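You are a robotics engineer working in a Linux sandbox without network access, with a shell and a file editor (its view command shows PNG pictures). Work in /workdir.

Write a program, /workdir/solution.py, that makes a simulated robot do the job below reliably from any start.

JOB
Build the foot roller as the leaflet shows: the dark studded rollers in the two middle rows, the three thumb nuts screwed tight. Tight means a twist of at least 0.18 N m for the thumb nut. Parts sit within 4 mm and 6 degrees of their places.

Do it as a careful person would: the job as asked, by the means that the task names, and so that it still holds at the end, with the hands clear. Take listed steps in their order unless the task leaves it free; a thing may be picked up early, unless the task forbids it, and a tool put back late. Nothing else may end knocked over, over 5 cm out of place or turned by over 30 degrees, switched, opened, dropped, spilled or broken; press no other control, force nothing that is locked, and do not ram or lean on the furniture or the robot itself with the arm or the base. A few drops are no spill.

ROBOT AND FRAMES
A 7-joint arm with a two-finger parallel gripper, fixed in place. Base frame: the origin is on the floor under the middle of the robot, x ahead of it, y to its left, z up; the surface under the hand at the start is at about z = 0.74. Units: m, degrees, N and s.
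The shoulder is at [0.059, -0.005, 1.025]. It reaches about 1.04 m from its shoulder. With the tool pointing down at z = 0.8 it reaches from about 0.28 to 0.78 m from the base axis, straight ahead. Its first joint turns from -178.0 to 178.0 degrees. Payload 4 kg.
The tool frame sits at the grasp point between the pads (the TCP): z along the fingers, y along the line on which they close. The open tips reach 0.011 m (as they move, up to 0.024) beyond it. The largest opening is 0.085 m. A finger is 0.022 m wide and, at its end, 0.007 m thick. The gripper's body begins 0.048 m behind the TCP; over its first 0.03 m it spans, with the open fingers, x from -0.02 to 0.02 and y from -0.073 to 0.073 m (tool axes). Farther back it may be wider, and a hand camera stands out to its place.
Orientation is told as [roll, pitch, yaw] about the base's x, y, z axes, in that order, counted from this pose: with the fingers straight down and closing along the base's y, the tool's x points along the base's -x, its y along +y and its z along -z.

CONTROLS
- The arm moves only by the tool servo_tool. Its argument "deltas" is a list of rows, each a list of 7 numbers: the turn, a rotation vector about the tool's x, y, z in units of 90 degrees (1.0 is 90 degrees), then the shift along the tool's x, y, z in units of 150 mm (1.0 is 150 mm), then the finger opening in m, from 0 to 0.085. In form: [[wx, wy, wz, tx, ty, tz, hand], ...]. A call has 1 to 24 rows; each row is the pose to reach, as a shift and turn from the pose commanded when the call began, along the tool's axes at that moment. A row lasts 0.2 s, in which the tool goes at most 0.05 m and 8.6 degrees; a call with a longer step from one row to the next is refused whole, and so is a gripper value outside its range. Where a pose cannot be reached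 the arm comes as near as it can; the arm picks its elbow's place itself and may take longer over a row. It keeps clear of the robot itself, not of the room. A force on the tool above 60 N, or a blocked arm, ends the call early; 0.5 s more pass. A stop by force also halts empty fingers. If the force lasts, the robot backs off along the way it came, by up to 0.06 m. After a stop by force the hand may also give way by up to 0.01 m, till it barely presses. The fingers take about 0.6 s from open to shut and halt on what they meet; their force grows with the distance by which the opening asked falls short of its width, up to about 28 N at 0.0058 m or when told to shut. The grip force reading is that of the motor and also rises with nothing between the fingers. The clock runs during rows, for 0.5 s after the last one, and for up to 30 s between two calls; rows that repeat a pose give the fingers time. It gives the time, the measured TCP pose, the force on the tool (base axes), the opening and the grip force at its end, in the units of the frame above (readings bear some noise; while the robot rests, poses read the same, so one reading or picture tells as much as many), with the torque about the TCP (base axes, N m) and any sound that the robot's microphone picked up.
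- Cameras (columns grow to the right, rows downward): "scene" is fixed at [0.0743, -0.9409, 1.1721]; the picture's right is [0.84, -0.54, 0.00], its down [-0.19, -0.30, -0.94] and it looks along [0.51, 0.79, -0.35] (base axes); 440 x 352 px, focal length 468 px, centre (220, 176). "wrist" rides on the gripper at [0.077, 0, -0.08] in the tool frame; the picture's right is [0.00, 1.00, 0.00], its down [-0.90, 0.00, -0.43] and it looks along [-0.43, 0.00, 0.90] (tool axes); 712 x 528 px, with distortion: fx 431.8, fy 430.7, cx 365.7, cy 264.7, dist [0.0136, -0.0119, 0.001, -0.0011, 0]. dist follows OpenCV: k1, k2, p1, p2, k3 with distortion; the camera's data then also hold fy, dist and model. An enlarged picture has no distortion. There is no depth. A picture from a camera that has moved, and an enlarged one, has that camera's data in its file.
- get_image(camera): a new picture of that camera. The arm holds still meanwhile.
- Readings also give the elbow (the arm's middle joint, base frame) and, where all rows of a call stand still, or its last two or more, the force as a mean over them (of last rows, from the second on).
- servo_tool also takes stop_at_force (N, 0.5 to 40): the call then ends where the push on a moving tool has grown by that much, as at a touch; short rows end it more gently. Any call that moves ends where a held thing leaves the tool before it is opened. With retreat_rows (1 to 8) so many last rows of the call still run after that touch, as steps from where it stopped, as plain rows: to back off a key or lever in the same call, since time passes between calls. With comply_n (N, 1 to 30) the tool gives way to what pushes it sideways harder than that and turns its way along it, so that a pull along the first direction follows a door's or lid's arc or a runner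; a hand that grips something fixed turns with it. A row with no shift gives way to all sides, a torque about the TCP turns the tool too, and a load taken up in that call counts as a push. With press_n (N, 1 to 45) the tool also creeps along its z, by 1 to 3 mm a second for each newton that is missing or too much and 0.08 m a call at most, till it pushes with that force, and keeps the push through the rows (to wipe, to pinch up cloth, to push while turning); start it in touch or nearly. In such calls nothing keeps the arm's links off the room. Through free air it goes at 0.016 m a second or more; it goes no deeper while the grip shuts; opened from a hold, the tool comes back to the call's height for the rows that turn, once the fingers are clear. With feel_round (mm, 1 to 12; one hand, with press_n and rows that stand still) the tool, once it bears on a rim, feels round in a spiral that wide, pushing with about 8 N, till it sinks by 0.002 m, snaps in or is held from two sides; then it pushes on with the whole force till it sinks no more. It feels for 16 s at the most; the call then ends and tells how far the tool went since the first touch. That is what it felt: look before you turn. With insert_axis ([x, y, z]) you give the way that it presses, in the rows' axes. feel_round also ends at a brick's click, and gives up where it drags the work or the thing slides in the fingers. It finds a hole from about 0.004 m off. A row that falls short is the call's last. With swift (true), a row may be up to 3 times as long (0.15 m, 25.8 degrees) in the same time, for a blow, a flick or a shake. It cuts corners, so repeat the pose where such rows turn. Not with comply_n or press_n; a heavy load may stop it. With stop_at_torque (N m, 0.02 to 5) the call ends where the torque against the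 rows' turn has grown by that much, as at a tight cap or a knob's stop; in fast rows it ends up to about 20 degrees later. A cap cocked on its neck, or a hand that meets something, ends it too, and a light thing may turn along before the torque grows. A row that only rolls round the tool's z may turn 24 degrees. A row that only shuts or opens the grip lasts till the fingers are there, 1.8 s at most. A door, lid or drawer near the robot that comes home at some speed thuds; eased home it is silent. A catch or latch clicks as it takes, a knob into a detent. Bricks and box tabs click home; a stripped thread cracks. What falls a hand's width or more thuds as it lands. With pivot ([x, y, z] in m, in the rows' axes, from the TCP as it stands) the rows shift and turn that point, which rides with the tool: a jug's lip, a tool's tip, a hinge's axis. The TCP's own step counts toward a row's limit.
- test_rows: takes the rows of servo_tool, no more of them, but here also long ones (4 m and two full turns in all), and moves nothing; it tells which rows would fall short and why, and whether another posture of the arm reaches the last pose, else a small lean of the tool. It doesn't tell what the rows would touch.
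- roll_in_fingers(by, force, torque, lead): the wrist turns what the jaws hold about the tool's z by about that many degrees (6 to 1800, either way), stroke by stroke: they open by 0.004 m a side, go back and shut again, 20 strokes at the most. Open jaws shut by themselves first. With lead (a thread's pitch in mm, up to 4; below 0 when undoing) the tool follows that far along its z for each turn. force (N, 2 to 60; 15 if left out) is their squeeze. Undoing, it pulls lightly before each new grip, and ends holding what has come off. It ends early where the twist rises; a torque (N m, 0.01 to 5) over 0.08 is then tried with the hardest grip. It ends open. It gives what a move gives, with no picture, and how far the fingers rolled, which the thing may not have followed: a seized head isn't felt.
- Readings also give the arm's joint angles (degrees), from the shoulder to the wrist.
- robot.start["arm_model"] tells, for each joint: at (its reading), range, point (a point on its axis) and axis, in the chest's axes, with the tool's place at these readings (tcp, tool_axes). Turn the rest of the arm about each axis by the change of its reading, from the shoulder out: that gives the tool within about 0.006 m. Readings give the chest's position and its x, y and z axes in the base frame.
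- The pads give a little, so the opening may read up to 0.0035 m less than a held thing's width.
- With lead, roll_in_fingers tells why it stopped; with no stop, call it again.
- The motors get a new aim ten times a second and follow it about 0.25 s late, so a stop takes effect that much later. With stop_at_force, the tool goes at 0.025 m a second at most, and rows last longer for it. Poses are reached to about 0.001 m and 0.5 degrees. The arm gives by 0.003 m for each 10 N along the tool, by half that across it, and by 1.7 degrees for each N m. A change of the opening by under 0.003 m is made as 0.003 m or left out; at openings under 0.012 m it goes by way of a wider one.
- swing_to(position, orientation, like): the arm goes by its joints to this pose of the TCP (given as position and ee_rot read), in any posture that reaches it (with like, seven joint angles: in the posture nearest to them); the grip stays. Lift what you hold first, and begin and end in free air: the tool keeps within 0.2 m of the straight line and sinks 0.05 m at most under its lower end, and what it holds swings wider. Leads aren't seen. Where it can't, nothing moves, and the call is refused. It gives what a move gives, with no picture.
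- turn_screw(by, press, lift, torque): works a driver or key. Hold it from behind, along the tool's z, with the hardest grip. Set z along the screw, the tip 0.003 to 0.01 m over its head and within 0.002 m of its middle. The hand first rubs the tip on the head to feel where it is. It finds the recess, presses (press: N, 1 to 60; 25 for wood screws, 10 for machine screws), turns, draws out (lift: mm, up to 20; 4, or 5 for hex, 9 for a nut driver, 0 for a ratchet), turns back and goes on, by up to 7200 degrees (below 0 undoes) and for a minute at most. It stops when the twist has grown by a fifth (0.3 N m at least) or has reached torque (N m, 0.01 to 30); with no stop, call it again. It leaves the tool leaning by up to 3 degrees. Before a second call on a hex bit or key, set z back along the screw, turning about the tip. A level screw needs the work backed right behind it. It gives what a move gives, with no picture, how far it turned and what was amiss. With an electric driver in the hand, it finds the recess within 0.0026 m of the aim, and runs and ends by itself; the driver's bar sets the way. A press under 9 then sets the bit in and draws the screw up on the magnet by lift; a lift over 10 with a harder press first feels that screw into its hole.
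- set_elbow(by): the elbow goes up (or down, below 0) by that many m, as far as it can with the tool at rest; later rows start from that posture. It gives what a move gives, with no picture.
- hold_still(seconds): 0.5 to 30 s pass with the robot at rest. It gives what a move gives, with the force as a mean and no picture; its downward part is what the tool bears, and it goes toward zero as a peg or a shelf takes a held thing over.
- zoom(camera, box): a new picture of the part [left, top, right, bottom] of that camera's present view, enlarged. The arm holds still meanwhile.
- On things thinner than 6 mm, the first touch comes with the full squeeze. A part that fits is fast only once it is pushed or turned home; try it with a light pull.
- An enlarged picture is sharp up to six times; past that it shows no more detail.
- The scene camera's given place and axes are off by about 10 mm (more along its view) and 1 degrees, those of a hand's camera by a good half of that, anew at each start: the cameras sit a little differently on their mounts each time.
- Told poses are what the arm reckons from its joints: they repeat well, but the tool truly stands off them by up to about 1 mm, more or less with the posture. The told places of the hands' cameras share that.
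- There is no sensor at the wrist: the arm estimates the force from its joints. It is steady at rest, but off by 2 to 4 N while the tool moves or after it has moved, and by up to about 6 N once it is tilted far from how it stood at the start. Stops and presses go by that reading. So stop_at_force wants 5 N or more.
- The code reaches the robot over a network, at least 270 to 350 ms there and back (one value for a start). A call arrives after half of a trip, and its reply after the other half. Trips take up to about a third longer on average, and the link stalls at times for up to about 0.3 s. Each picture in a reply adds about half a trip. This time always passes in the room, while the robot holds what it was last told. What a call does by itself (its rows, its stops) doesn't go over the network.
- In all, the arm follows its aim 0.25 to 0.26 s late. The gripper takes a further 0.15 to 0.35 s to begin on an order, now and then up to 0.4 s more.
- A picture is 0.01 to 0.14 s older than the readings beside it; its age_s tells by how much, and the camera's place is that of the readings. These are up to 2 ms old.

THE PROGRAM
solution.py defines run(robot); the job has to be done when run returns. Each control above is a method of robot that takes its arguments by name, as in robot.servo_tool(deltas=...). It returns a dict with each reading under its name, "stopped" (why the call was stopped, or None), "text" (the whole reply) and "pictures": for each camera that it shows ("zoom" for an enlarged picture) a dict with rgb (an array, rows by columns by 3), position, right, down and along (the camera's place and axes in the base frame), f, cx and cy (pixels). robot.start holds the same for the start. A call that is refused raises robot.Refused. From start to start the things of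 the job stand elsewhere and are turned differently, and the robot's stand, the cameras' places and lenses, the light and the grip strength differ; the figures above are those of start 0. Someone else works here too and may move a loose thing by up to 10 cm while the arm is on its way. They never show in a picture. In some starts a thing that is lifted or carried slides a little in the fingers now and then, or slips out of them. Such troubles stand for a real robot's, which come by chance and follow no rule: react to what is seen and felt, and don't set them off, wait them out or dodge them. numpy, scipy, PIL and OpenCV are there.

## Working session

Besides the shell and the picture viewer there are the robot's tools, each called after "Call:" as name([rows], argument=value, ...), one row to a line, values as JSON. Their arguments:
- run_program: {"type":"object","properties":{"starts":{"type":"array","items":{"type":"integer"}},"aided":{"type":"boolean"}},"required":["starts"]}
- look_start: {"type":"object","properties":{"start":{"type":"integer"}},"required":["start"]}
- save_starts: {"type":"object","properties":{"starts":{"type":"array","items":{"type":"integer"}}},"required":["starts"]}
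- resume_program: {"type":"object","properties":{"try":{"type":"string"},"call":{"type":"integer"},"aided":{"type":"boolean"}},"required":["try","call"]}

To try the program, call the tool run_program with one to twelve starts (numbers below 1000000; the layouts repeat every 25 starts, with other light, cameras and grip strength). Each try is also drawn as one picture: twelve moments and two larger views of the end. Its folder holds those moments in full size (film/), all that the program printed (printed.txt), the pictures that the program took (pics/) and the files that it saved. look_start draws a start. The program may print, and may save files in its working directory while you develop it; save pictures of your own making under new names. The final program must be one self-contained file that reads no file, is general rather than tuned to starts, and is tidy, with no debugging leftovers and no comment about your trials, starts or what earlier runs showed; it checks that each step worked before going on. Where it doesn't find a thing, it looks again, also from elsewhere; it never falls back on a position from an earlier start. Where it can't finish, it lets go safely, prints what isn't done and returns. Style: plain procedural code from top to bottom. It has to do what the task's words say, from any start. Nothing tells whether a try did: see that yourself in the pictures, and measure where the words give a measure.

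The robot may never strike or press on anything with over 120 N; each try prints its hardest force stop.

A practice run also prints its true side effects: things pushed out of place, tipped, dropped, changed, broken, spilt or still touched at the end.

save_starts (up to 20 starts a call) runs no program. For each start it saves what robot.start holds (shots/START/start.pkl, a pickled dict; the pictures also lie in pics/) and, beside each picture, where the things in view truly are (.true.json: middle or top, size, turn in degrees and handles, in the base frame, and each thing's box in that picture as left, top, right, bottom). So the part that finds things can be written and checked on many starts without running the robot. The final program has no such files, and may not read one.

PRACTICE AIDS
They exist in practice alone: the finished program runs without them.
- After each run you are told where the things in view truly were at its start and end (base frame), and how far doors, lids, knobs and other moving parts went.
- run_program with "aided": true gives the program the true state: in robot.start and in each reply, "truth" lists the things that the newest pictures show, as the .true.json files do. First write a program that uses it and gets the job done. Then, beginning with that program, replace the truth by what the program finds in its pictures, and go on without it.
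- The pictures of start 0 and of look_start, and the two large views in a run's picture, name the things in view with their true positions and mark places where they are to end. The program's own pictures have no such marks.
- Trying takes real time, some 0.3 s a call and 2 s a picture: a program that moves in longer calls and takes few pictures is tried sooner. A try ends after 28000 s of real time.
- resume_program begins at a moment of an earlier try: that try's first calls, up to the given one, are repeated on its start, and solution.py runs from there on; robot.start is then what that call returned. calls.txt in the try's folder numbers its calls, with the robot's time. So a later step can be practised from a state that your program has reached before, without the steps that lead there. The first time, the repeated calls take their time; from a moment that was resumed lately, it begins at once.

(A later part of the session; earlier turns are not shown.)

Call:
run_program(starts=[3,5,6,9,20,22], aided=true)

```text
start 3: the program ran to its end; ended at 78 s after 44 calls; force stops 0; side effects: none; picture: runs/009_start3/film.png
truly, at the start (base frame, m): foot roller frame middle [0.64, -0.1, 0.774], turned -90.0 degrees; ribbed roller middle [0.552, 0.254, 0.762], turned -90.0 degrees; ribbed roller middle [0.614, 0.126, 0.762], turned -90.0 degrees; studded roller middle [0.552, 0.126, 0.762], turned -90.0 degrees; studded roller middle [0.676, 0.254, 0.762], turned -90.0 degrees; studded roller middle [0.676, 0.126, 0.762], turned -90.0 degrees; studded roller middle [0.738, 0.126, 0.762], turned -90.0 degrees; ribbed roller middle [0.614, 0.254, 0.762], turned -90.0 degrees; ribbed roller middle [0.738, 0.254, 0.762], turned -90.0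 degrees; cover rail middle [0.47, -0.211, 0.75], turned 7.0 degrees; cover rail middle [0.645, -0.352, 0.762], turned -90.0 degrees; cover rail middle [0.645, -0.404, 0.762], turned -90.0 degrees; thumb nut middle [0.596, -0.575, 0.748], turned -126.0 degrees; thumb nut middle [0.844, -0.365, 0.748], turned 141.0 degrees; thumb nut middle [0.9, -0.438, 0.748], turned 174.0 degrees; roller tray middle [0.645, 0.19, 0.748], turned -90.0 degrees
truly, at the end (base frame, m): foot roller frame middle [0.64, -0.1, 0.774], turned -90.0 degrees; ribbed roller middle [0.552, 0.254, 0.762], turned -90.0 degrees; ribbed roller middle [0.614, 0.126, 0.762], turned -90.0 degrees; studded roller middle [0.552, 0.126, 0.762], turned -90.0 degrees; studded roller middle [0.676, 0.254, 0.762], turned -90.0 degrees; studded roller middle [0.676, 0.126, 0.762], turned -90.0 degrees; studded roller middle [0.738, 0.126, 0.762], turned -90.0 degrees; ribbed roller middle [0.614, 0.254, 0.762], turned -90.0 degrees; ribbed roller middle [0.738, 0.254, 0.762], turned -90.0 degrees; cover rail middle [0.47, -0.211, 0.75], turned 7.0 degrees; cover rail middle [0.645, -0.352, 0.762], turned -90.0 degrees; cover rail middle [0.645, -0.404, 0.762], turned -90.0 degrees; thumb nut middle [0.596, -0.575, 0.748], turned -126.0 degrees; thumb nut middle [0.844, -0.365, 0.748], turned 141.0 degrees; thumb nut middle [0.9, -0.438, 0.748], turned 174.0 degrees; foot roller leaflet middle [0.878, -0.1, 0.873], turned -90.0 degrees
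True [ 0.46 -0.01  1.05] [0.0004 0.1   ] 139.0
True [0.56 0.25 1.05] [0.0006 0.1   ] -72.7
True [ 0.56 -0.1   1.05] [0.0005 0.2015] -26.5
True [ 0.56 -0.45  1.05] [0.0004 0.2656] 20.2
True [ 0.66 -0.55  1.05] [0.0011 0.4869] 37.2
True [ 0.36 -0.45  1.05] [0.0012 0.4338] 26.3
True [ 0.36 -0.1   1.05] [0.0005 0.3606] -14.3
True [0.36 0.25 1.05] [0.0012 0.2774] -67.2
True [ 0.6  -0.1   0.94] [0.0016 0.374 ] -64.3
True [ 0.64 -0.13  0.9 ] [0.0003 0.2909] -78.5
True [ 0.64 -0.1   0.93] [0.0008 0.4243] 13.3
True [ 0.64 -0.1   0.9 ] [0.0007 0.1819] 30.8
True [ 0.57 -0.1   0.88] [0.0006 0.4123] 42.4
True [ 0.6  -0.1   0.94] [0.0008 0.1732] 94.0
True [ 0.64 -0.07  0.9 ] [0.0002 0.1961] 105.5

start 5: the program ran to its end; ended at 79 s after 44 calls; force stops 0; side effects: none; picture: runs/009_start5/film.png
truly, at the start (base frame, m): foot roller frame middle [0.624, -0.098, 0.774], turned -90.0 degrees; ribbed roller middle [0.552, 0.254, 0.762], turned -90.0 degrees; ribbed roller middle [0.614, 0.126, 0.762], turned -90.0 degrees; studded roller middle [0.552, 0.126, 0.762], turned -90.0 degrees; studded roller middle [0.676, 0.254, 0.762], turned -90.0 degrees; studded roller middle [0.676, 0.126, 0.762], turned -90.0 degrees; studded roller middle [0.738, 0.126, 0.762], turned -90.0 degrees; ribbed roller middle [0.614, 0.254, 0.762], turned -90.0 degrees; ribbed roller middle [0.738, 0.254, 0.762], turned -90.0 degrees; cover rail middle [0.645, -0.3, 0.762], turned -90.0 degrees; cover rail middle [0.645, -0.352, 0.762], turned -90.0 degrees; cover rail middle [0.645, -0.404, 0.762], turned -90.0 degrees; thumb nut middle [0.431, -0.393, 0.748], turned 158.0 degrees; thumb nut middle [0.738, -0.561, 0.748], turned 64.0 degrees; thumb nut middle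 [0.831, -0.456, 0.748], turned 91.0 degrees; cover rail tray middle [0.645, -0.39, 0.748], turned -90.0 degrees
truly, at the end (base frame, m): foot roller frame middle [0.624, -0.098, 0.774], turned -90.0 degrees; ribbed roller middle [0.552, 0.254, 0.762], turned -90.0 degrees; ribbed roller middle [0.614, 0.126, 0.762], turned -90.0 degrees; studded roller middle [0.552, 0.126, 0.762], turned -90.0 degrees; studded roller middle [0.676, 0.254, 0.762], turned -90.0 degrees; studded roller middle [0.676, 0.126, 0.762], turned -90.0 degrees; studded roller middle [0.738, 0.126, 0.762], turned -90.0 degrees; ribbed roller middle [0.614, 0.254, 0.762], turned -90.0 degrees; ribbed roller middle [0.738, 0.254, 0.762], turned -90.0 degrees; cover rail middle [0.645, -0.3, 0.762], turned -90.0 degrees; cover rail middle [0.645, -0.352, 0.762], turned -90.0 degrees; cover rail middle [0.645, -0.404, 0.762], turned -90.0 degrees; thumb nut middle [0.431, -0.393, 0.748], turned 158.0 degrees; thumb nut middle [0.738, -0.561, 0.748], turned 64.0 degrees; thumb nut middle [0.831, -0.456, 0.748], turned 91.0 degrees; foot roller leaflet middle [0.877, -0.1, 0.873], turned -90.0 degrees
True [ 0.428 -0.203  1.05 ] [0.0009 0.1   ] -139.2
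True [0.56 0.25 1.05] [0.0004 0.285 ] -51.8
True [ 0.56 -0.1   1.05] [0.0018 0.1749] 28.2
True [ 0.56 -0.45  1.05] [0.0008 0.1749] 65.2
True [ 0.66 -0.55  1.05] [0.0015 0.5   ] 68.9
True [ 0.36 -0.45  1.05] [0.0009 0.3442] 80.6
True [ 0.36 -0.1   1.05] [0.0021 0.299 ] 40.1
True [0.36 0.25 1.05] [0.0012 0.299 ] -44.0
True [ 0.584 -0.098  0.94 ] [0.0017 0.3316] -46.1
True [ 0.624 -0.128  0.9  ] [0.0009 0.299 ] -56.9
True [ 0.624 -0.098  0.93 ] [2.000e-04 2.449e-01] 33.4
True [ 0.624 -0.098  0.9  ] [0.0006 0.3269] 62.1
True [ 0.554 -0.098  0.88 ] [2.000e-04 2.454e-01] 137.6
True [ 0.584 -0.098  0.94 ] [0.0008 0.3162] 130.7
True [ 0.624 -0.068  0.9  ] [0.001  0.5173] 141.2

start 6: the program ran to its end; ended at 75 s after 44 calls; force stops 0; side effects: none; picture: runs/009_start6/film.png
truly, at the start (base frame, m): foot roller frame middle [0.628, -0.149, 0.774], turned -91.0 degrees; ribbed roller middle [0.552, 0.204, 0.762], turned -90.0 degrees; ribbed roller middle [0.614, 0.076, 0.762], turned -90.0 degrees; studded roller middle [0.552, 0.076, 0.762], turned -90.0 degrees; studded roller middle [0.676, 0.204, 0.762], turned -90.0 degrees; studded roller middle [0.676, 0.076, 0.762], turned -90.0 degrees; studded roller middle [0.738, 0.076, 0.762], turned -90.0 degrees; ribbed roller middle [0.614, 0.204, 0.762], turned -90.0 degrees; ribbed roller middle [0.738, 0.204, 0.762], turned -90.0 degrees; cover rail middle [0.65, -0.602, 0.75], turned 92.0 degrees; cover rail middle [0.645, -0.402, 0.762], turned -90.0 degrees; cover rail middle [0.645, -0.454, 0.762], turned -90.0 degrees; thumb nut middle [0.443, -0.504, 0.748], turned 125.0 degrees; thumb nut middle [0.57, -0.341, 0.755], turned 158.0 degrees; thumb nut middle [0.823, -0.408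, 0.748], turned -35.0 degrees; roller tray middle [0.645, 0.14, 0.748], turned -90.0 degrees
truly, at the end (base frame, m): foot roller frame middle [0.628, -0.149, 0.774], turned -91.0 degrees; ribbed roller middle [0.552, 0.204, 0.762], turned -90.0 degrees; ribbed roller middle [0.614, 0.076, 0.762], turned -90.0 degrees; studded roller middle [0.552, 0.076, 0.762], turned -90.0 degrees; studded roller middle [0.676, 0.204, 0.762], turned -90.0 degrees; studded roller middle [0.676, 0.076, 0.762], turned -90.0 degrees; studded roller middle [0.738, 0.076, 0.762], turned -90.0 degrees; ribbed roller middle [0.614, 0.204, 0.762], turned -90.0 degrees; ribbed roller middle [0.738, 0.204, 0.762], turned -90.0 degrees; cover rail middle [0.65, -0.602, 0.75], turned 92.0 degrees; cover rail middle [0.645, -0.402, 0.762], turned -90.0 degrees; cover rail middle [0.645, -0.454, 0.762], turned -90.0 degrees; thumb nut middle [0.443, -0.504, 0.748], turned 125.0 degrees; thumb nut middle [0.823, -0.408, 0.748], turned -35.0 degrees; foot roller leaflet middle [0.877, -0.15, 0.873], turned -90.0 degrees; roller tray middle [0.645, 0.14, 0.748], turned -90.0 degrees
True [ 0.46  -0.023  1.05 ] [0.0005 0.    ] 137.4
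True [0.56 0.25 1.05] [0.001  0.2236] -72.6
True [ 0.56 -0.1   1.05] [0.0017 0.1393] -26.2
True [ 0.56 -0.45  1.05] [0.0019 0.2236] 20.3
True [ 0.66 -0.55  1.05] [0.001 0.413] 38.0
True [ 0.36 -0.45  1.05] [0.0011 0.4123] 26.3
True [ 0.36 -0.1   1.05] [0.0009 0.1414] -13.6
True [0.36 0.25 1.05] [0.0019 0.1414] -67.0
True [ 0.588 -0.148  0.94 ] [0.0011 0.2449] -58.8
True [ 0.627 -0.179  0.9  ] [0.0007 0.3457] -72.7
True [ 0.628 -0.149  0.93 ] [0.0008 0.3466] 18.1
True [ 0.628 -0.149  0.9  ] [0.0004 0.2236] 31.5
True [ 0.558 -0.148  0.88 ] [0.0006 0.215 ] 46.5
True [ 0.588 -0.148  0.94 ] [0.001  0.4123] 94.2
True [ 0.629 -0.119  0.9  ] [0.0009 0.2236] 105.2

start 9: the program ran to its end; ended at 79 s after 44 calls; force stops 0; side effects: none; picture: runs/009_start9/film.png
truly, at the start (base frame, m): foot roller frame middle [0.636, -0.098, 0.774], turned -87.0 degrees; ribbed roller middle [0.552, 0.254, 0.762], turned -90.0 degrees; ribbed roller middle [0.614, 0.126, 0.762], turned -90.0 degrees; studded roller middle [0.552, 0.126, 0.762], turned -90.0 degrees; studded roller middle [0.676, 0.254, 0.762], turned -90.0 degrees; studded roller middle [0.676, 0.126, 0.762], turned -90.0 degrees; studded roller middle [0.738, 0.126, 0.762], turned -90.0 degrees; ribbed roller middle [0.614, 0.254, 0.762], turned -90.0 degrees; ribbed roller middle [0.738, 0.254, 0.762], turned -90.0 degrees; cover rail middle [0.645, -0.3, 0.762], turned -90.0 degrees; cover rail middle [0.645, -0.352, 0.762], turned -90.0 degrees; cover rail middle [0.645, -0.404, 0.762], turned -90.0 degrees; thumb nut middle [0.656, -0.57, 0.748], turned 13.0 degrees; thumb nut middle [0.852, -0.36, 0.748], turned -8.0 degrees; thumb nut middle [0.898, -0.417, 0.748], turned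 95.0 degrees; roller tray middle [0.645, 0.19, 0.748], turned -90.0 degrees
truly, at the end (base frame, m): foot roller frame middle [0.636, -0.098, 0.774], turned -87.0 degrees; ribbed roller middle [0.552, 0.254, 0.762], turned -90.0 degrees; ribbed roller middle [0.614, 0.126, 0.762], turned -90.0 degrees; studded roller middle [0.552, 0.126, 0.762], turned -90.0 degrees; studded roller middle [0.676, 0.254, 0.762], turned -90.0 degrees; studded roller middle [0.676, 0.126, 0.762], turned -90.0 degrees; studded roller middle [0.738, 0.126, 0.762], turned -90.0 degrees; ribbed roller middle [0.614, 0.254, 0.762], turned -90.0 degrees; ribbed roller middle [0.738, 0.254, 0.762], turned -90.0 degrees; cover rail middle [0.645, -0.3, 0.762], turned -90.0 degrees; cover rail middle [0.645, -0.352, 0.762], turned -90.0 degrees; cover rail middle [0.645, -0.404, 0.762], turned -90.0 degrees; thumb nut middle [0.656, -0.57, 0.748], turned 13.0 degrees; thumb nut middle [0.852, -0.36, 0.748], turned -8.0 degrees; thumb nut middle [0.898, -0.417, 0.748], turned 95.0 degrees; foot roller leaflet middle [0.877, -0.1, 0.873], turned -90.0 degrees
True [0.416 0.195 1.05 ] [0.0005 0.    ] 142.0
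True [0.56 0.25 1.05] [0.0005 0.2236] -49.8
True [ 0.56 -0.1   1.05] [0.0011 0.1414] 29.5
True [ 0.56 -0.45  1.05] [0.0018 0.5365] 66.6
True [ 0.66 -0.55  1.05] [0.0013 0.1391] 70.3
True [ 0.36 -0.45  1.05] [0.0014 0.2732] 82.3
True [ 0.36 -0.1   1.05] [0.0021 0.4243] 41.3
True [0.36 0.25 1.05] [0.0017 0.2236] -47.4
True [ 0.596 -0.1    0.94 ] [0.0019 0.2   ] -44.6
True [ 0.638 -0.128  0.9  ] [0.0012 0.5249] -54.9
True [ 0.636 -0.098  0.93 ] [0.001 0.5  ] 34.7
True [ 0.636 -0.098  0.9  ] [0.0008 0.4366] 65.9
True [ 0.566 -0.102  0.88 ] [2.000e-04 2.828e-01] 136.1
True [ 0.596 -0.1    0.94 ] [0.001 0.1  ] 133.9
True [ 0.634 -0.068  0.9  ] [0.0005 0.1414] 142.1

start 20: the program ran to its end; ended at 80 s after 44 calls; force stops 0; side effects: none; picture: runs/009_start20/film.png
truly, at the start (base frame, m): foot roller frame middle [0.643, -0.013, 0.774], turned -92.0 degrees; ribbed roller middle [0.562, 0.352, 0.762], turned -90.0 degrees; ribbed roller middle [0.624, 0.224, 0.762], turned -90.0 degrees; studded roller middle [0.562, 0.224, 0.762], turned -90.0 degrees; studded roller middle [0.687, 0.352, 0.762], turned -90.0 degrees; studded roller middle [0.686, 0.224, 0.762], turned -90.0 degrees; studded roller middle [0.748, 0.224, 0.762], turned -90.0 degrees; ribbed roller middle [0.624, 0.352, 0.762], turned -90.0 degrees; ribbed roller middle [0.749, 0.352, 0.762], turned -90.0 degrees; cover rail middle [0.655, -0.202, 0.762], turned -90.0 degrees; cover rail middle [0.655, -0.254, 0.762], turned -90.0 degrees; cover rail middle [0.655, -0.306, 0.762], turned -90.0 degrees; thumb nut middle [0.486, -0.053, 0.748], turned 97.0 degrees; thumb nut middle [0.697, -0.351, 0.754], turned -33.0 degrees; thumb nut middle [0.771, -0.401, 0.754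], turned -81.0 degrees
truly, at the end (base frame, m): foot roller frame middle [0.643, -0.013, 0.774], turned -92.0 degrees; ribbed roller middle [0.562, 0.352, 0.762], turned -90.0 degrees; ribbed roller middle [0.624, 0.224, 0.762], turned -90.0 degrees; studded roller middle [0.562, 0.224, 0.762], turned -90.0 degrees; studded roller middle [0.687, 0.352, 0.762], turned -90.0 degrees; studded roller middle [0.686, 0.224, 0.762], turned -90.0 degrees; studded roller middle [0.748, 0.224, 0.762], turned -90.0 degrees; ribbed roller middle [0.624, 0.352, 0.762], turned -90.0 degrees; ribbed roller middle [0.749, 0.352, 0.762], turned -90.0 degrees; cover rail middle [0.655, -0.202, 0.762], turned -90.0 degrees; cover rail middle [0.655, -0.254, 0.762], turned -90.0 degrees; cover rail middle [0.655, -0.306, 0.762], turned -90.0 degrees; thumb nut middle [0.486, -0.053, 0.748], turned 97.0 degrees; thumb nut middle [0.697, -0.351, 0.754], turned -33.0 degrees; thumb nut middle [0.771, -0.401, 0.754], turned -81.0 degrees; foot roller leaflet middle [0.888, -0.002, 0.873], turned -90.0 degrees
True [ 0.339 -0.31   1.05 ] [0.0006 0.    ] -131.7
True [0.56 0.25 1.05] [0.0011 0.1414] -66.2
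True [ 0.56 -0.1   1.05] [0.0013 0.1414] 4.3
True [ 0.56 -0.45  1.05] [0.0007 0.3575] 38.0
True [ 0.66 -0.55  1.05] [0.0004 0.2236] 50.3
True [ 0.36 -0.45  1.05] [0.002  0.3688] 50.2
True [ 0.36 -0.1   1.05] [0.001  0.1414] 15.1
True [0.36 0.25 1.05] [0.0018 0.2909] -62.4
True [ 0.603 -0.012  0.94 ] [0.0006 0.1   ] -67.4
True [ 0.642 -0.043  0.9  ] [0.0007 0.3384] -80.2
True [ 0.643 -0.013  0.93 ] [0.0006 0.2449] 20.0
True [ 0.643 -0.013  0.9  ] [0.001  0.2236] 43.5
True [ 0.573 -0.011  0.88 ] [0.0008 0.2454] 132.5
True [ 0.603 -0.012  0.94 ] [0.0006 0.2999] 112.5
True [0.644 0.017 0.9  ] [0.0008 0.2774] 127.1

start 22: the program ran to its end; ended at 77 s after 44 calls; force stops 0; side effects: none; picture: runs/009_start22/film.png
truly, at the start (base frame, m): foot roller frame middle [0.625, -0.103, 0.774], turned -94.0 degrees; ribbed roller middle [0.552, 0.254, 0.762], turned -90.0 degrees; ribbed roller middle [0.614, 0.126, 0.762], turned -90.0 degrees; studded roller middle [0.552, 0.126, 0.762], turned -90.0 degrees; studded roller middle [0.676, 0.254, 0.762], turned -90.0 degrees; studded roller middle [0.676, 0.126, 0.762], turned -90.0 degrees; studded roller middle [0.738, 0.126, 0.762], turned -90.0 degrees; ribbed roller middle [0.614, 0.254, 0.762], turned -90.0 degrees; ribbed roller middle [0.738, 0.254, 0.762], turned -90.0 degrees; cover rail middle [0.645, -0.3, 0.762], turned -90.0 degrees; cover rail middle [0.645, -0.352, 0.762], turned -90.0 degrees; cover rail middle [0.645, -0.404, 0.762], turned -90.0 degrees; thumb nut middle [0.471, -0.313, 0.748], turned -103.0 degrees; thumb nut middle [0.845, -0.382, 0.748], turned 131.0 degrees; thumb nut middle [0.931, -0.372, 0.748], turned -48.0 degrees; cover rail tray middle [0.645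, -0.39, 0.748], turned -90.0 degrees
truly, at the end (base frame, m): foot roller frame middle [0.625, -0.103, 0.774], turned -94.0 degrees; ribbed roller middle [0.552, 0.254, 0.762], turned -90.0 degrees; ribbed roller middle [0.614, 0.126, 0.762], turned -90.0 degrees; studded roller middle [0.552, 0.126, 0.762], turned -90.0 degrees; studded roller middle [0.676, 0.254, 0.762], turned -90.0 degrees; studded roller middle [0.676, 0.126, 0.762], turned -90.0 degrees; studded roller middle [0.738, 0.126, 0.762], turned -90.0 degrees; ribbed roller middle [0.614, 0.254, 0.762], turned -90.0 degrees; ribbed roller middle [0.738, 0.254, 0.762], turned -90.0 degrees; cover rail middle [0.645, -0.3, 0.762], turned -90.0 degrees; cover rail middle [0.645, -0.352, 0.762], turned -90.0 degrees; cover rail middle [0.645, -0.404, 0.762], turned -90.0 degrees; thumb nut middle [0.471, -0.313, 0.748], turned -103.0 degrees; thumb nut middle [0.845, -0.382, 0.748], turned 131.0 degrees; thumb nut middle [0.931, -0.372, 0.748], turned -48.0 degrees; foot roller leaflet middle [0.877, -0.1, 0.873], turned -90.0 degrees
True [ 0.509 -0.188  1.05 ] [0.0005 0.1   ] -142.6
True [0.56 0.25 1.05] [1.e-04 3.e-01] -50.3
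True [ 0.56 -0.1   1.05] [0.0004 0.2222] 28.5
True [ 0.56 -0.45  1.05] [0.0021 0.2797] 65.6
True [ 0.66 -0.55  1.05] [0.0008 0.3162] 70.0
True [ 0.36 -0.45  1.05] [0.0007 0.1414] 80.5
True [ 0.36 -0.1   1.05] [0.0009 0.2236] 55.0
True [0.36 0.25 1.05] [0.0008 0.2774] 26.7
True [ 0.585 -0.1    0.94 ] [0.0011 0.2449] -37.8
True [ 0.623 -0.133  0.9  ] [2.000e-04 3.187e-01] -47.0
True [ 0.625 -0.103  0.93 ] [0.0009 0.4242] 42.9
True [ 0.625 -0.103  0.9  ] [0.001  0.2816] 68.5
True [ 0.555 -0.098  0.88 ] [0.0004 0.2236] 113.3
True [ 0.585 -0.1    0.94 ] [0.0008 0.1   ] 139.2
True [ 0.627 -0.073  0.9  ] [0.0004 0.2828] 139.3
```

```bash
cd /workdir && ls && ls src tmp runs && cat src/p1_base.py
```

```text
pics
runs
shots
solution.py
src
start0
tmp
runs:
002_start1
004_start5
005_start8
006_start8
007_start8
008_start8
009_start20
009_start22
009_start3
009_start5
009_start6
009_start9

src:
c1.py
e1.py
e2.py
e3.py
e4.py
explib.py
p1_base.py

tmp:
a.png
ba0.py
cs0.pkl
cs1.pkl
ef.py
f1.py
f2.py
fit0.py
geo.py
lay.py
lf.py
mont.py
outl.py
r1.py
scenes.png
wrists.png
"""Builds the foot roller: studded rollers, ribbed rollers, cover rails, thumb nuts.

Every part is found by fitting its outline to wrist pictures: where it lies, again just before it is
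gripped, in the fingers above its place, and once more after it has been let go.
Lengths are in m and angles in degrees. A pose is a 4 x 4 matrix in the base frame.
"""
from itertools import product
from types import SimpleNamespace

import cv2
import numpy as np
from numpy.linalg import inv, norm
from scipy import fft
from scipy.optimize import least_squares
from scipy.spatial.transform import Rotation

X, Y, Z = np.eye(3)

# The robot.
FINGERS_DOWN = np.diag([-1.0, 1.0, -1.0])
SHOULDER = np.array([0.06, 0.0, 1.025])
WRIST_TO_TCP, FULL_REACH, EASY_REACH = 0.3095, 0.729, 0.69
TIP = 0.024
OPEN = 0.085

# The frame: x runs along its three walls, z up from the table.
TABLE = 0.74
WALL_Y, WALL_HALF, WALL_END, WALL_TOP, FLOOR_TOP = 0.119, 0.012, 0.111, 0.039, 0.0148
ROWS = (-0.078, -0.026, 0.026, 0.078)
NOTCH_HALF, NOTCH_MOUTH, NOTCH_BLIND = 0.0046, 0.0062, 0.0148
AXLE_Z, STUD_TOP = 0.033, 0.069

# Half sizes of the things, each about its middle, with x along its length.
HALF = {"studded": (0.055, 0.0155, 0.0155), "ribbed": (0.055, 0.0155, 0.0155),
        "rail": (0.112, 0.009, 0.01), "nut": (0.013, 0.013, 0.0085),
        "tray": (0.135, 0.13, 0.008), "leaflet": (0.002, 0.21, 0.153)}
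ROLLERS = ("studded", "ribbed")
TRAY_FLOOR, TRAY_RIM, CLEAT_TOP = 0.006, 0.004, 0.012
LEAFLET_LEAN = 30

S = SimpleNamespace()


# ---------------------------------------------------------------- poses

def turn(vector):
    return Rotation.from_rotvec(vector, degrees=True).as_matrix()


def pose(place=(0, 0, 0), axes=np.eye(3)):
    result = np.eye(4)
    result[:3, :3], result[:3, 3] = axes, place
    return result


def carry(frame, points):
    return np.asarray(points) @ frame[:3, :3].T + frame[:3, 3]


def shifted(frame, by):
    return pose(frame[:3, 3] + by, frame[:3, :3])


def gap(a, b):
    """Distance and angle between two poses."""
    return norm(a[:3, 3] - b[:3, 3]), np.degrees(Rotation.from_matrix(a[:3, :3].T @ b[:3, :3]).magnitude())


def heading(vector):
    return np.degrees(np.arctan2(vector[1], vector[0]))


def nearest_angle(angle, to):
    return to + (angle - to + 180) % 360 - 180


def attitude(yaw, lean=0.0, toward=0.0):
    """Tool axes: turned by yaw, then with the fingers leaning toward a heading."""
    return turn(turn(toward * Z) @ -Y * lean) @ turn(yaw * Z) @ FINGERS_DOWN


def yaw_and_lean(axes):
    """Splits tool axes into a yaw and the rotation vector of their lean."""
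    hinge = np.cross(-Z, axes[:, 2])
    lean = hinge / max(norm(hinge), 1e-9) * np.degrees(np.arctan2(norm(hinge), -axes[2, 2]))
    return heading((turn(-lean) @ axes @ FINGERS_DOWN)[:, 0]), lean


def easy_yaw(place):
    """The yaw at which the last joint stands in the middle of its range."""
    return 180 + heading(place - SHOULDER)


def stretch(tool):
    return norm(carry(tool, -WRIST_TO_TCP * Z) - SHOULDER)


# ---------------------------------------------------------------- moving

def read(reply):
    axes = Rotation.from_euler("xyz", reply["ee_rot"], degrees=True).as_matrix() @ FINGERS_DOWN
    S.tool = pose(reply["position"], axes)
    S.width = reply["gripper_width"]
    S.last_joint = reply["joint angles"][-1]
    return reply


def line_to(start, goal, start_yaw, step):
    """Poses on the straight way to the goal, turning within the last joint's range."""
    yaw0, lean0 = yaw_and_lean(start[:3, :3])
    yaw1, lean1 = yaw_and_lean(goal[:3, :3])
    yaw0 = nearest_angle(yaw0, start_yaw)
    yaw1 = nearest_angle(yaw1, yaw0 if gap(start, goal)[1] < 20 else easy_yaw(goal[:3, 3]))
    rows = max(gap(start, goal)[0] / step, (abs(yaw1 - yaw0) + norm(lean1 - lean0)) / 7.5)
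    count = int(np.ceil(rows + 0.01))
    shares = np.arange(1, count + 1) / count
    if count > 2:
        shares = np.r_[0.4, np.arange(1, count), count - 0.4, count] / count
    return [pose(start[:3, 3] + s * (goal[:3, 3] - start[:3, 3]),
                 turn(lean0 + s * (lean1 - lean0)) @ attitude(yaw0 + s * (yaw1 - yaw0))) for s in shares]


def move(goal, step=0.04, touch=None):
    """Goes straight to the goal, or till a touch of that force. Tells whether nothing stopped it."""
    way = line_to(S.tool, goal, easy_yaw(S.tool[:3, 3]) + S.last_joint, step) + [goal]
    aim = S.tool
    for first in range(0, len(way), 22):
        rows = []
        for row in way[first:first + 22]:
            delta = inv(aim) @ row
            rotation = Rotation.from_matrix(delta[:3, :3]).as_rotvec(degrees=True)
            rows.append(np.r_[rotation / 90, delta[:3, 3] / 0.15, S.opening].tolist())
        limit = {"stop_at_force": touch} if touch else {}
        if read(S.robot.servo_tool(deltas=rows, **limit))["stopped"]:
            return False
        aim = row
    return True


def align(goal):
    """Goes to the goal and takes out what error is left."""
    for _ in range(4):
        distance, angle = gap(S.tool, goal)
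        if distance < 0.0004 and angle < 0.2:
            break
        if not move(goal, step=0.025):
            return False
    return gap(S.tool, goal)[0] < 0.002


def set_fingers(opening):
    S.opening = float(opening)
    read(S.robot.servo_tool(deltas=[[0, 0, 0, 0, 0, 0, S.opening]]))
```

```bash
cd /workdir && cat src/c1.py && cat tmp/geo.py && cat tmp/ef.py && cat tmp/mont.py && cat tmp/lay.py
```

```text
import pickle
def snap(tag):
    read(S.robot.hold_still(seconds=0.5))
    r=S.robot.get_image(camera='wrist')
    S.n+=1
    pickle.dump(dict(r['pictures']['wrist'],tag=tag,tool=S.tool,width=S.width,truth=r.get('truth')),open(f'v{S.n:03d}.pkl','wb'))
def mv(g,**k):
    ok=move(g,**k);print(ok,np.round(g[:3,3],3),np.round(gap(S.tool,g),4),S.last_joint)
def run(robot):
    S.robot=robot;S.opening=OPEN;S.n=0;read(robot.start)
    mv(pose([S.tool[0,3],S.tool[1,3],1.05],S.tool[:3,:3]))
    for x,y,lean in [(0.56,0.25,32),(0.56,-0.1,32),(0.56,-0.45,32),(0.66,-0.55,50),(0.36,-0.45,25),(0.36,-0.1,25),(0.36,0.25,25)]:
        mv(pose([x,y,1.05],attitude(180,lean)));snap('survey')
    F=[t for t in robot.start['truth'] if 'frame' in t['name']][0]
    fr=pose([*F['centre'][:2],TABLE],turn(Z*(F['yaw']+90)))
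    for x,y,z,yaw,lean,tw in [(-0.04,0,0.2,90,0,0),(0,-0.03,0.16,90,25,-90),(0,0,0.19,180,0,0),(0,0,0.16,180,25,0),(-0.07,0,0.14,180,48,0),(-0.04,0,0.2,270,0,0),(0,0.03,0.16,270,25,90)]:
        mv(fr@pose([x,y,z],attitude(yaw,lean,tw)));snap('calib')
import numpy as np,cv2,pickle
def load(f): return pickle.load(open(f,'rb'))
def cam(pic):
    return np.array(pic['position'],float),np.array([pic['right'],pic['down'],pic['along']],float)
def proj(pic,X,C=None,M=None):
    if C is None: C,M=cam(pic)
    Y=(X-C)@M.T;x=Y[...,0]/Y[...,2];y=Y[...,1]/Y[...,2]
    k1,k2,p1,p2,k3=pic.get('dist',np.zeros(5));r2=x*x+y*y;g=1+r2*(k1+r2*(k2+r2*k3))
    xd=x*g+2*p1*x*y+p2*(r2+2*x*x);yd=y*g+p1*(r2+2*y*y)+2*p2*x*y
    return np.stack([xd*pic['f']+pic['cx'],yd*pic.get('fy',pic['f'])+pic['cy']],-1)
def rect(pic,x0,x1,y0,y1,z,s,C=None,M=None):
    xs=np.arange(x1,x0,-s);ys=np.arange(y1,y0,-s)
    X=np.stack(np.broadcast_arrays(xs[:,None],ys[None,:],z),-1)
    uv=proj(pic,X,C,M).astype(np.float32)
    return cv2.remap(pic['rgb'],uv[...,0],uv[...,1],cv2.INTER_CUBIC)
import sys;sys.path.insert(0,'tmp')
from geo import *
from scipy.spatial.transform import Rotation as Rot
D0=dict(LP=0.112,cd=0.002,L=0.112,W=0.012,P=0.1185,H=0.039,F=0.010,nw=0.0045,ch=0.0016,nd=0.0095,bl=0.0145,r1=0.026,r2=0.078,sr=0.003,sh=0.069,dx=0.1,dr=0.003,dh=0.049)
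def frame_edges(d,eye):
    segs=[]
    def add(name,a,b,n=None):
        a=np.array(a,float);b=np.array(b,float);l=np.linalg.norm(b-a);k=n or max(2,int(round(l/0.004)))
        m=min(0.0015,l*0.25)/l
        for s in np.linspace(m,1-m,k): segs.append((name,a+(b-a)*s,(b-a)/l))
    L,W,P,H,F=d['L'],d['W'],d['P'],d['H'],d['F'];rows=[-d['r2'],-d['r1'],d['r1'],d['r2']];top=d['nw']+d['ch']
    cuts=[-L]+[r+s*top for r in rows for s in (-1,1)]+[L]
    for w in (-1,0,1):
        y=w*P
        for s in (-1,1):
            for k,(a,b) in enumerate(zip(cuts[::2],cuts[1::2])): add('side' if s!=w else 'outer',[a,y+s*W,H],[b,y+s*W,H],(6,9,9,9,6)[k])
            add('end',[s*L,y-W,H],[s*L,y+W,H],6)
            if s!=w: add('floor',[-L,y+s*W,F],[L,y+s*W,F],20)
        a,b=(y-W,y+W) if w==0 else (y-w*W,y-w*W+w*d['bl'])
        for r in rows:
            for s in (-1,1):
                add('lip',[r+s*d['nw'],a,H-d['cd']],[r+s*d['nw'],b,H-d['cd']],4)
            if w: add('back',[r-d['nw'],b,H],[r+d['nw'],b,H],3)
        for x,r,h,name in ((0,d['sr'],d['sh'],'stud'),):
            e=np.array([eye[0]-x,eye[1]-y]);dist=np.linalg.norm(e)
            if dist>0.04:
                n=np.array([-e[1],e[0]])/dist*r
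                for s in (-1,1): add(name,[x+s*n[0],y+s*n[1],H+0.002],[x+s*n[0],y+s*n[1],h-0.002],7)
    for s in (-1,1):
        for b in (-1,1): add('plate',[s*d['LP'],b*(W+0.003),F],[s*d['LP'],b*(P-W-0.003),F],14)
    segs=[s for s in segs if s[0]!='stud']
    return np.array([s[0] for s in segs]),np.array([s[1] for s in segs]),np.array([s[2] for s in segs])
def boxes(d):
    L,W,P,H,F=d['L'],d['W'],d['P'],d['H'],d['F'];rows=[-d['r2'],-d['r1'],d['r1'],d['r2']]
    cuts=[-L]+[r+s*(d['nw']+d['ch']) for r in rows for s in (-1,1)]+[L];B=[]
    for w in (-1,0,1):
        B.append([[-L,w*P-W,0],[L,w*P+W,H-d['nd']]])
        for a,b in zip(cuts[::2],cuts[1::2]):B.append([[a,w*P-W,0],[b,w*P+W,H]])
    return np.array(B)
def hidden(X,eye,B):
    d=eye-X;d=np.where(np.abs(d)<1e-9,1e-9,d)
    a=(B[None,:,0]+2e-4-X[:,None])/d[:,None];b=(B[None,:,1]-2e-4-X[:,None])/d[:,None]
    lo=np.minimum(a,b).max(2);hi=np.maximum(a,b).min(2)
    return ((lo<hi)&(hi>0)&(lo<1)).any(1)
def measure(img,pic,C,M,X,T,reach):
    uv=proj(pic,X,C,M);t=proj(pic,X+1e-4*T,C,M)-uv;t/=np.linalg.norm(t,axis=1)[:,None]+1e-12;n=np.c_[-t[:,1],t[:,0]]
    s=np.arange(-reach-1,reach+1.01,0.5)
    pr=0
    for k in (-1.5,0,1.5):
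        q=(uv[:,None]+s[None,:,None]*n[:,None]+k*t[:,None]).astype(np.float32)
        pr=pr+cv2.remap(img,q[...,0],q[...,1],cv2.INTER_CUBIC,borderMode=cv2.BORDER_REPLICATE)/3
    g=np.linalg.norm(pr[:,2:]-pr[:,:-2],axis=2);s=s[1:-1]
    pk=(g[:,1:-1]>=g[:,:-2])&(g[:,1:-1]>g[:,2:])
    sc=g[:,1:-1]*pk*np.exp(-0.5*(s[1:-1]/reach*1.5)**2)
    i=sc.argmax(1)+1;k=np.arange(len(X));a,b,c=g[k,i-1],g[k,i],g[k,i+1]
    off=s[i]+0.25*(a-c)/np.minimum(a-2*b+c,-1e-9)
    w=np.clip(b/0.03-0.3,0,1)*(sc.max(1)>0)*(uv[:,0]>4)*(uv[:,1]>4)*(uv[:,0]<img.shape[1]-5)*(uv[:,1]<img.shape[0]-5)
    return uv+np.clip(off,-reach,reach)[:,None]*n,n,w,b
def prep(p): return cv2.GaussianBlur(np.log(p['rgb'].astype(np.float32)+20),(0,0),0.7)
import cv2,sys,numpy as np,pickle
# usage: mont.py out cols width files...
out,cols,w=sys.argv[1],int(sys.argv[2]),int(sys.argv[3])
ims=[]
for f in sys.argv[4:]:
    im=pickle.load(open(f,'rb'))['rgb'][:,:,::-1].copy() if f.endswith('pkl') else cv2.imread(f)
    im=cv2.resize(im,(w,int(w*0.7416)),interpolation=cv2.INTER_AREA if im.shape[1]>w else cv2.INTER_CUBIC)
    cv2.putText(im,f.split('/')[-1][:-4],(4,14),0,0.5,(255,255,0),1)
    ims.append(im)
while len(ims)%cols: ims.append(ims[0]*0)
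cv2.imwrite(out,np.vstack([np.hstack(ims[i:i+cols]) for i in range(0,len(ims),cols)]))
import json,pickle,numpy as np,sys
for i in range(25):
    try: d=pickle.load(open(f'shots/{i}/start.pkl','rb'))
    except Exception as e: continue
    T=json.load(open(f'shots/{i}/pics/000_scene.true.json'))['things']
    w=d['pictures']['wrist']
    print(i,'tcp',d['position'],'cam',np.round(w['position']-d['position'],4),np.round(w['along'],3),w['f'],w['cx'],w['cy'],'chest',d['chest position'])
    s=''
    for t in T:
        if 'roller'==t['name'][-6:]: continue
        s+=f" {t['name'].split()[-1]}{t['centre']}/{t['yaw']:.0f}"
    print('   ',s)
    R=[t for t in T if t['name'][-6:]=='roller']
    print('   ',' '.join(f"{t['name'][0]}{t['centre'][:2]}/{t['yaw']:.0f}" for t in R), set(tuple(t['size']) for t in T))
```

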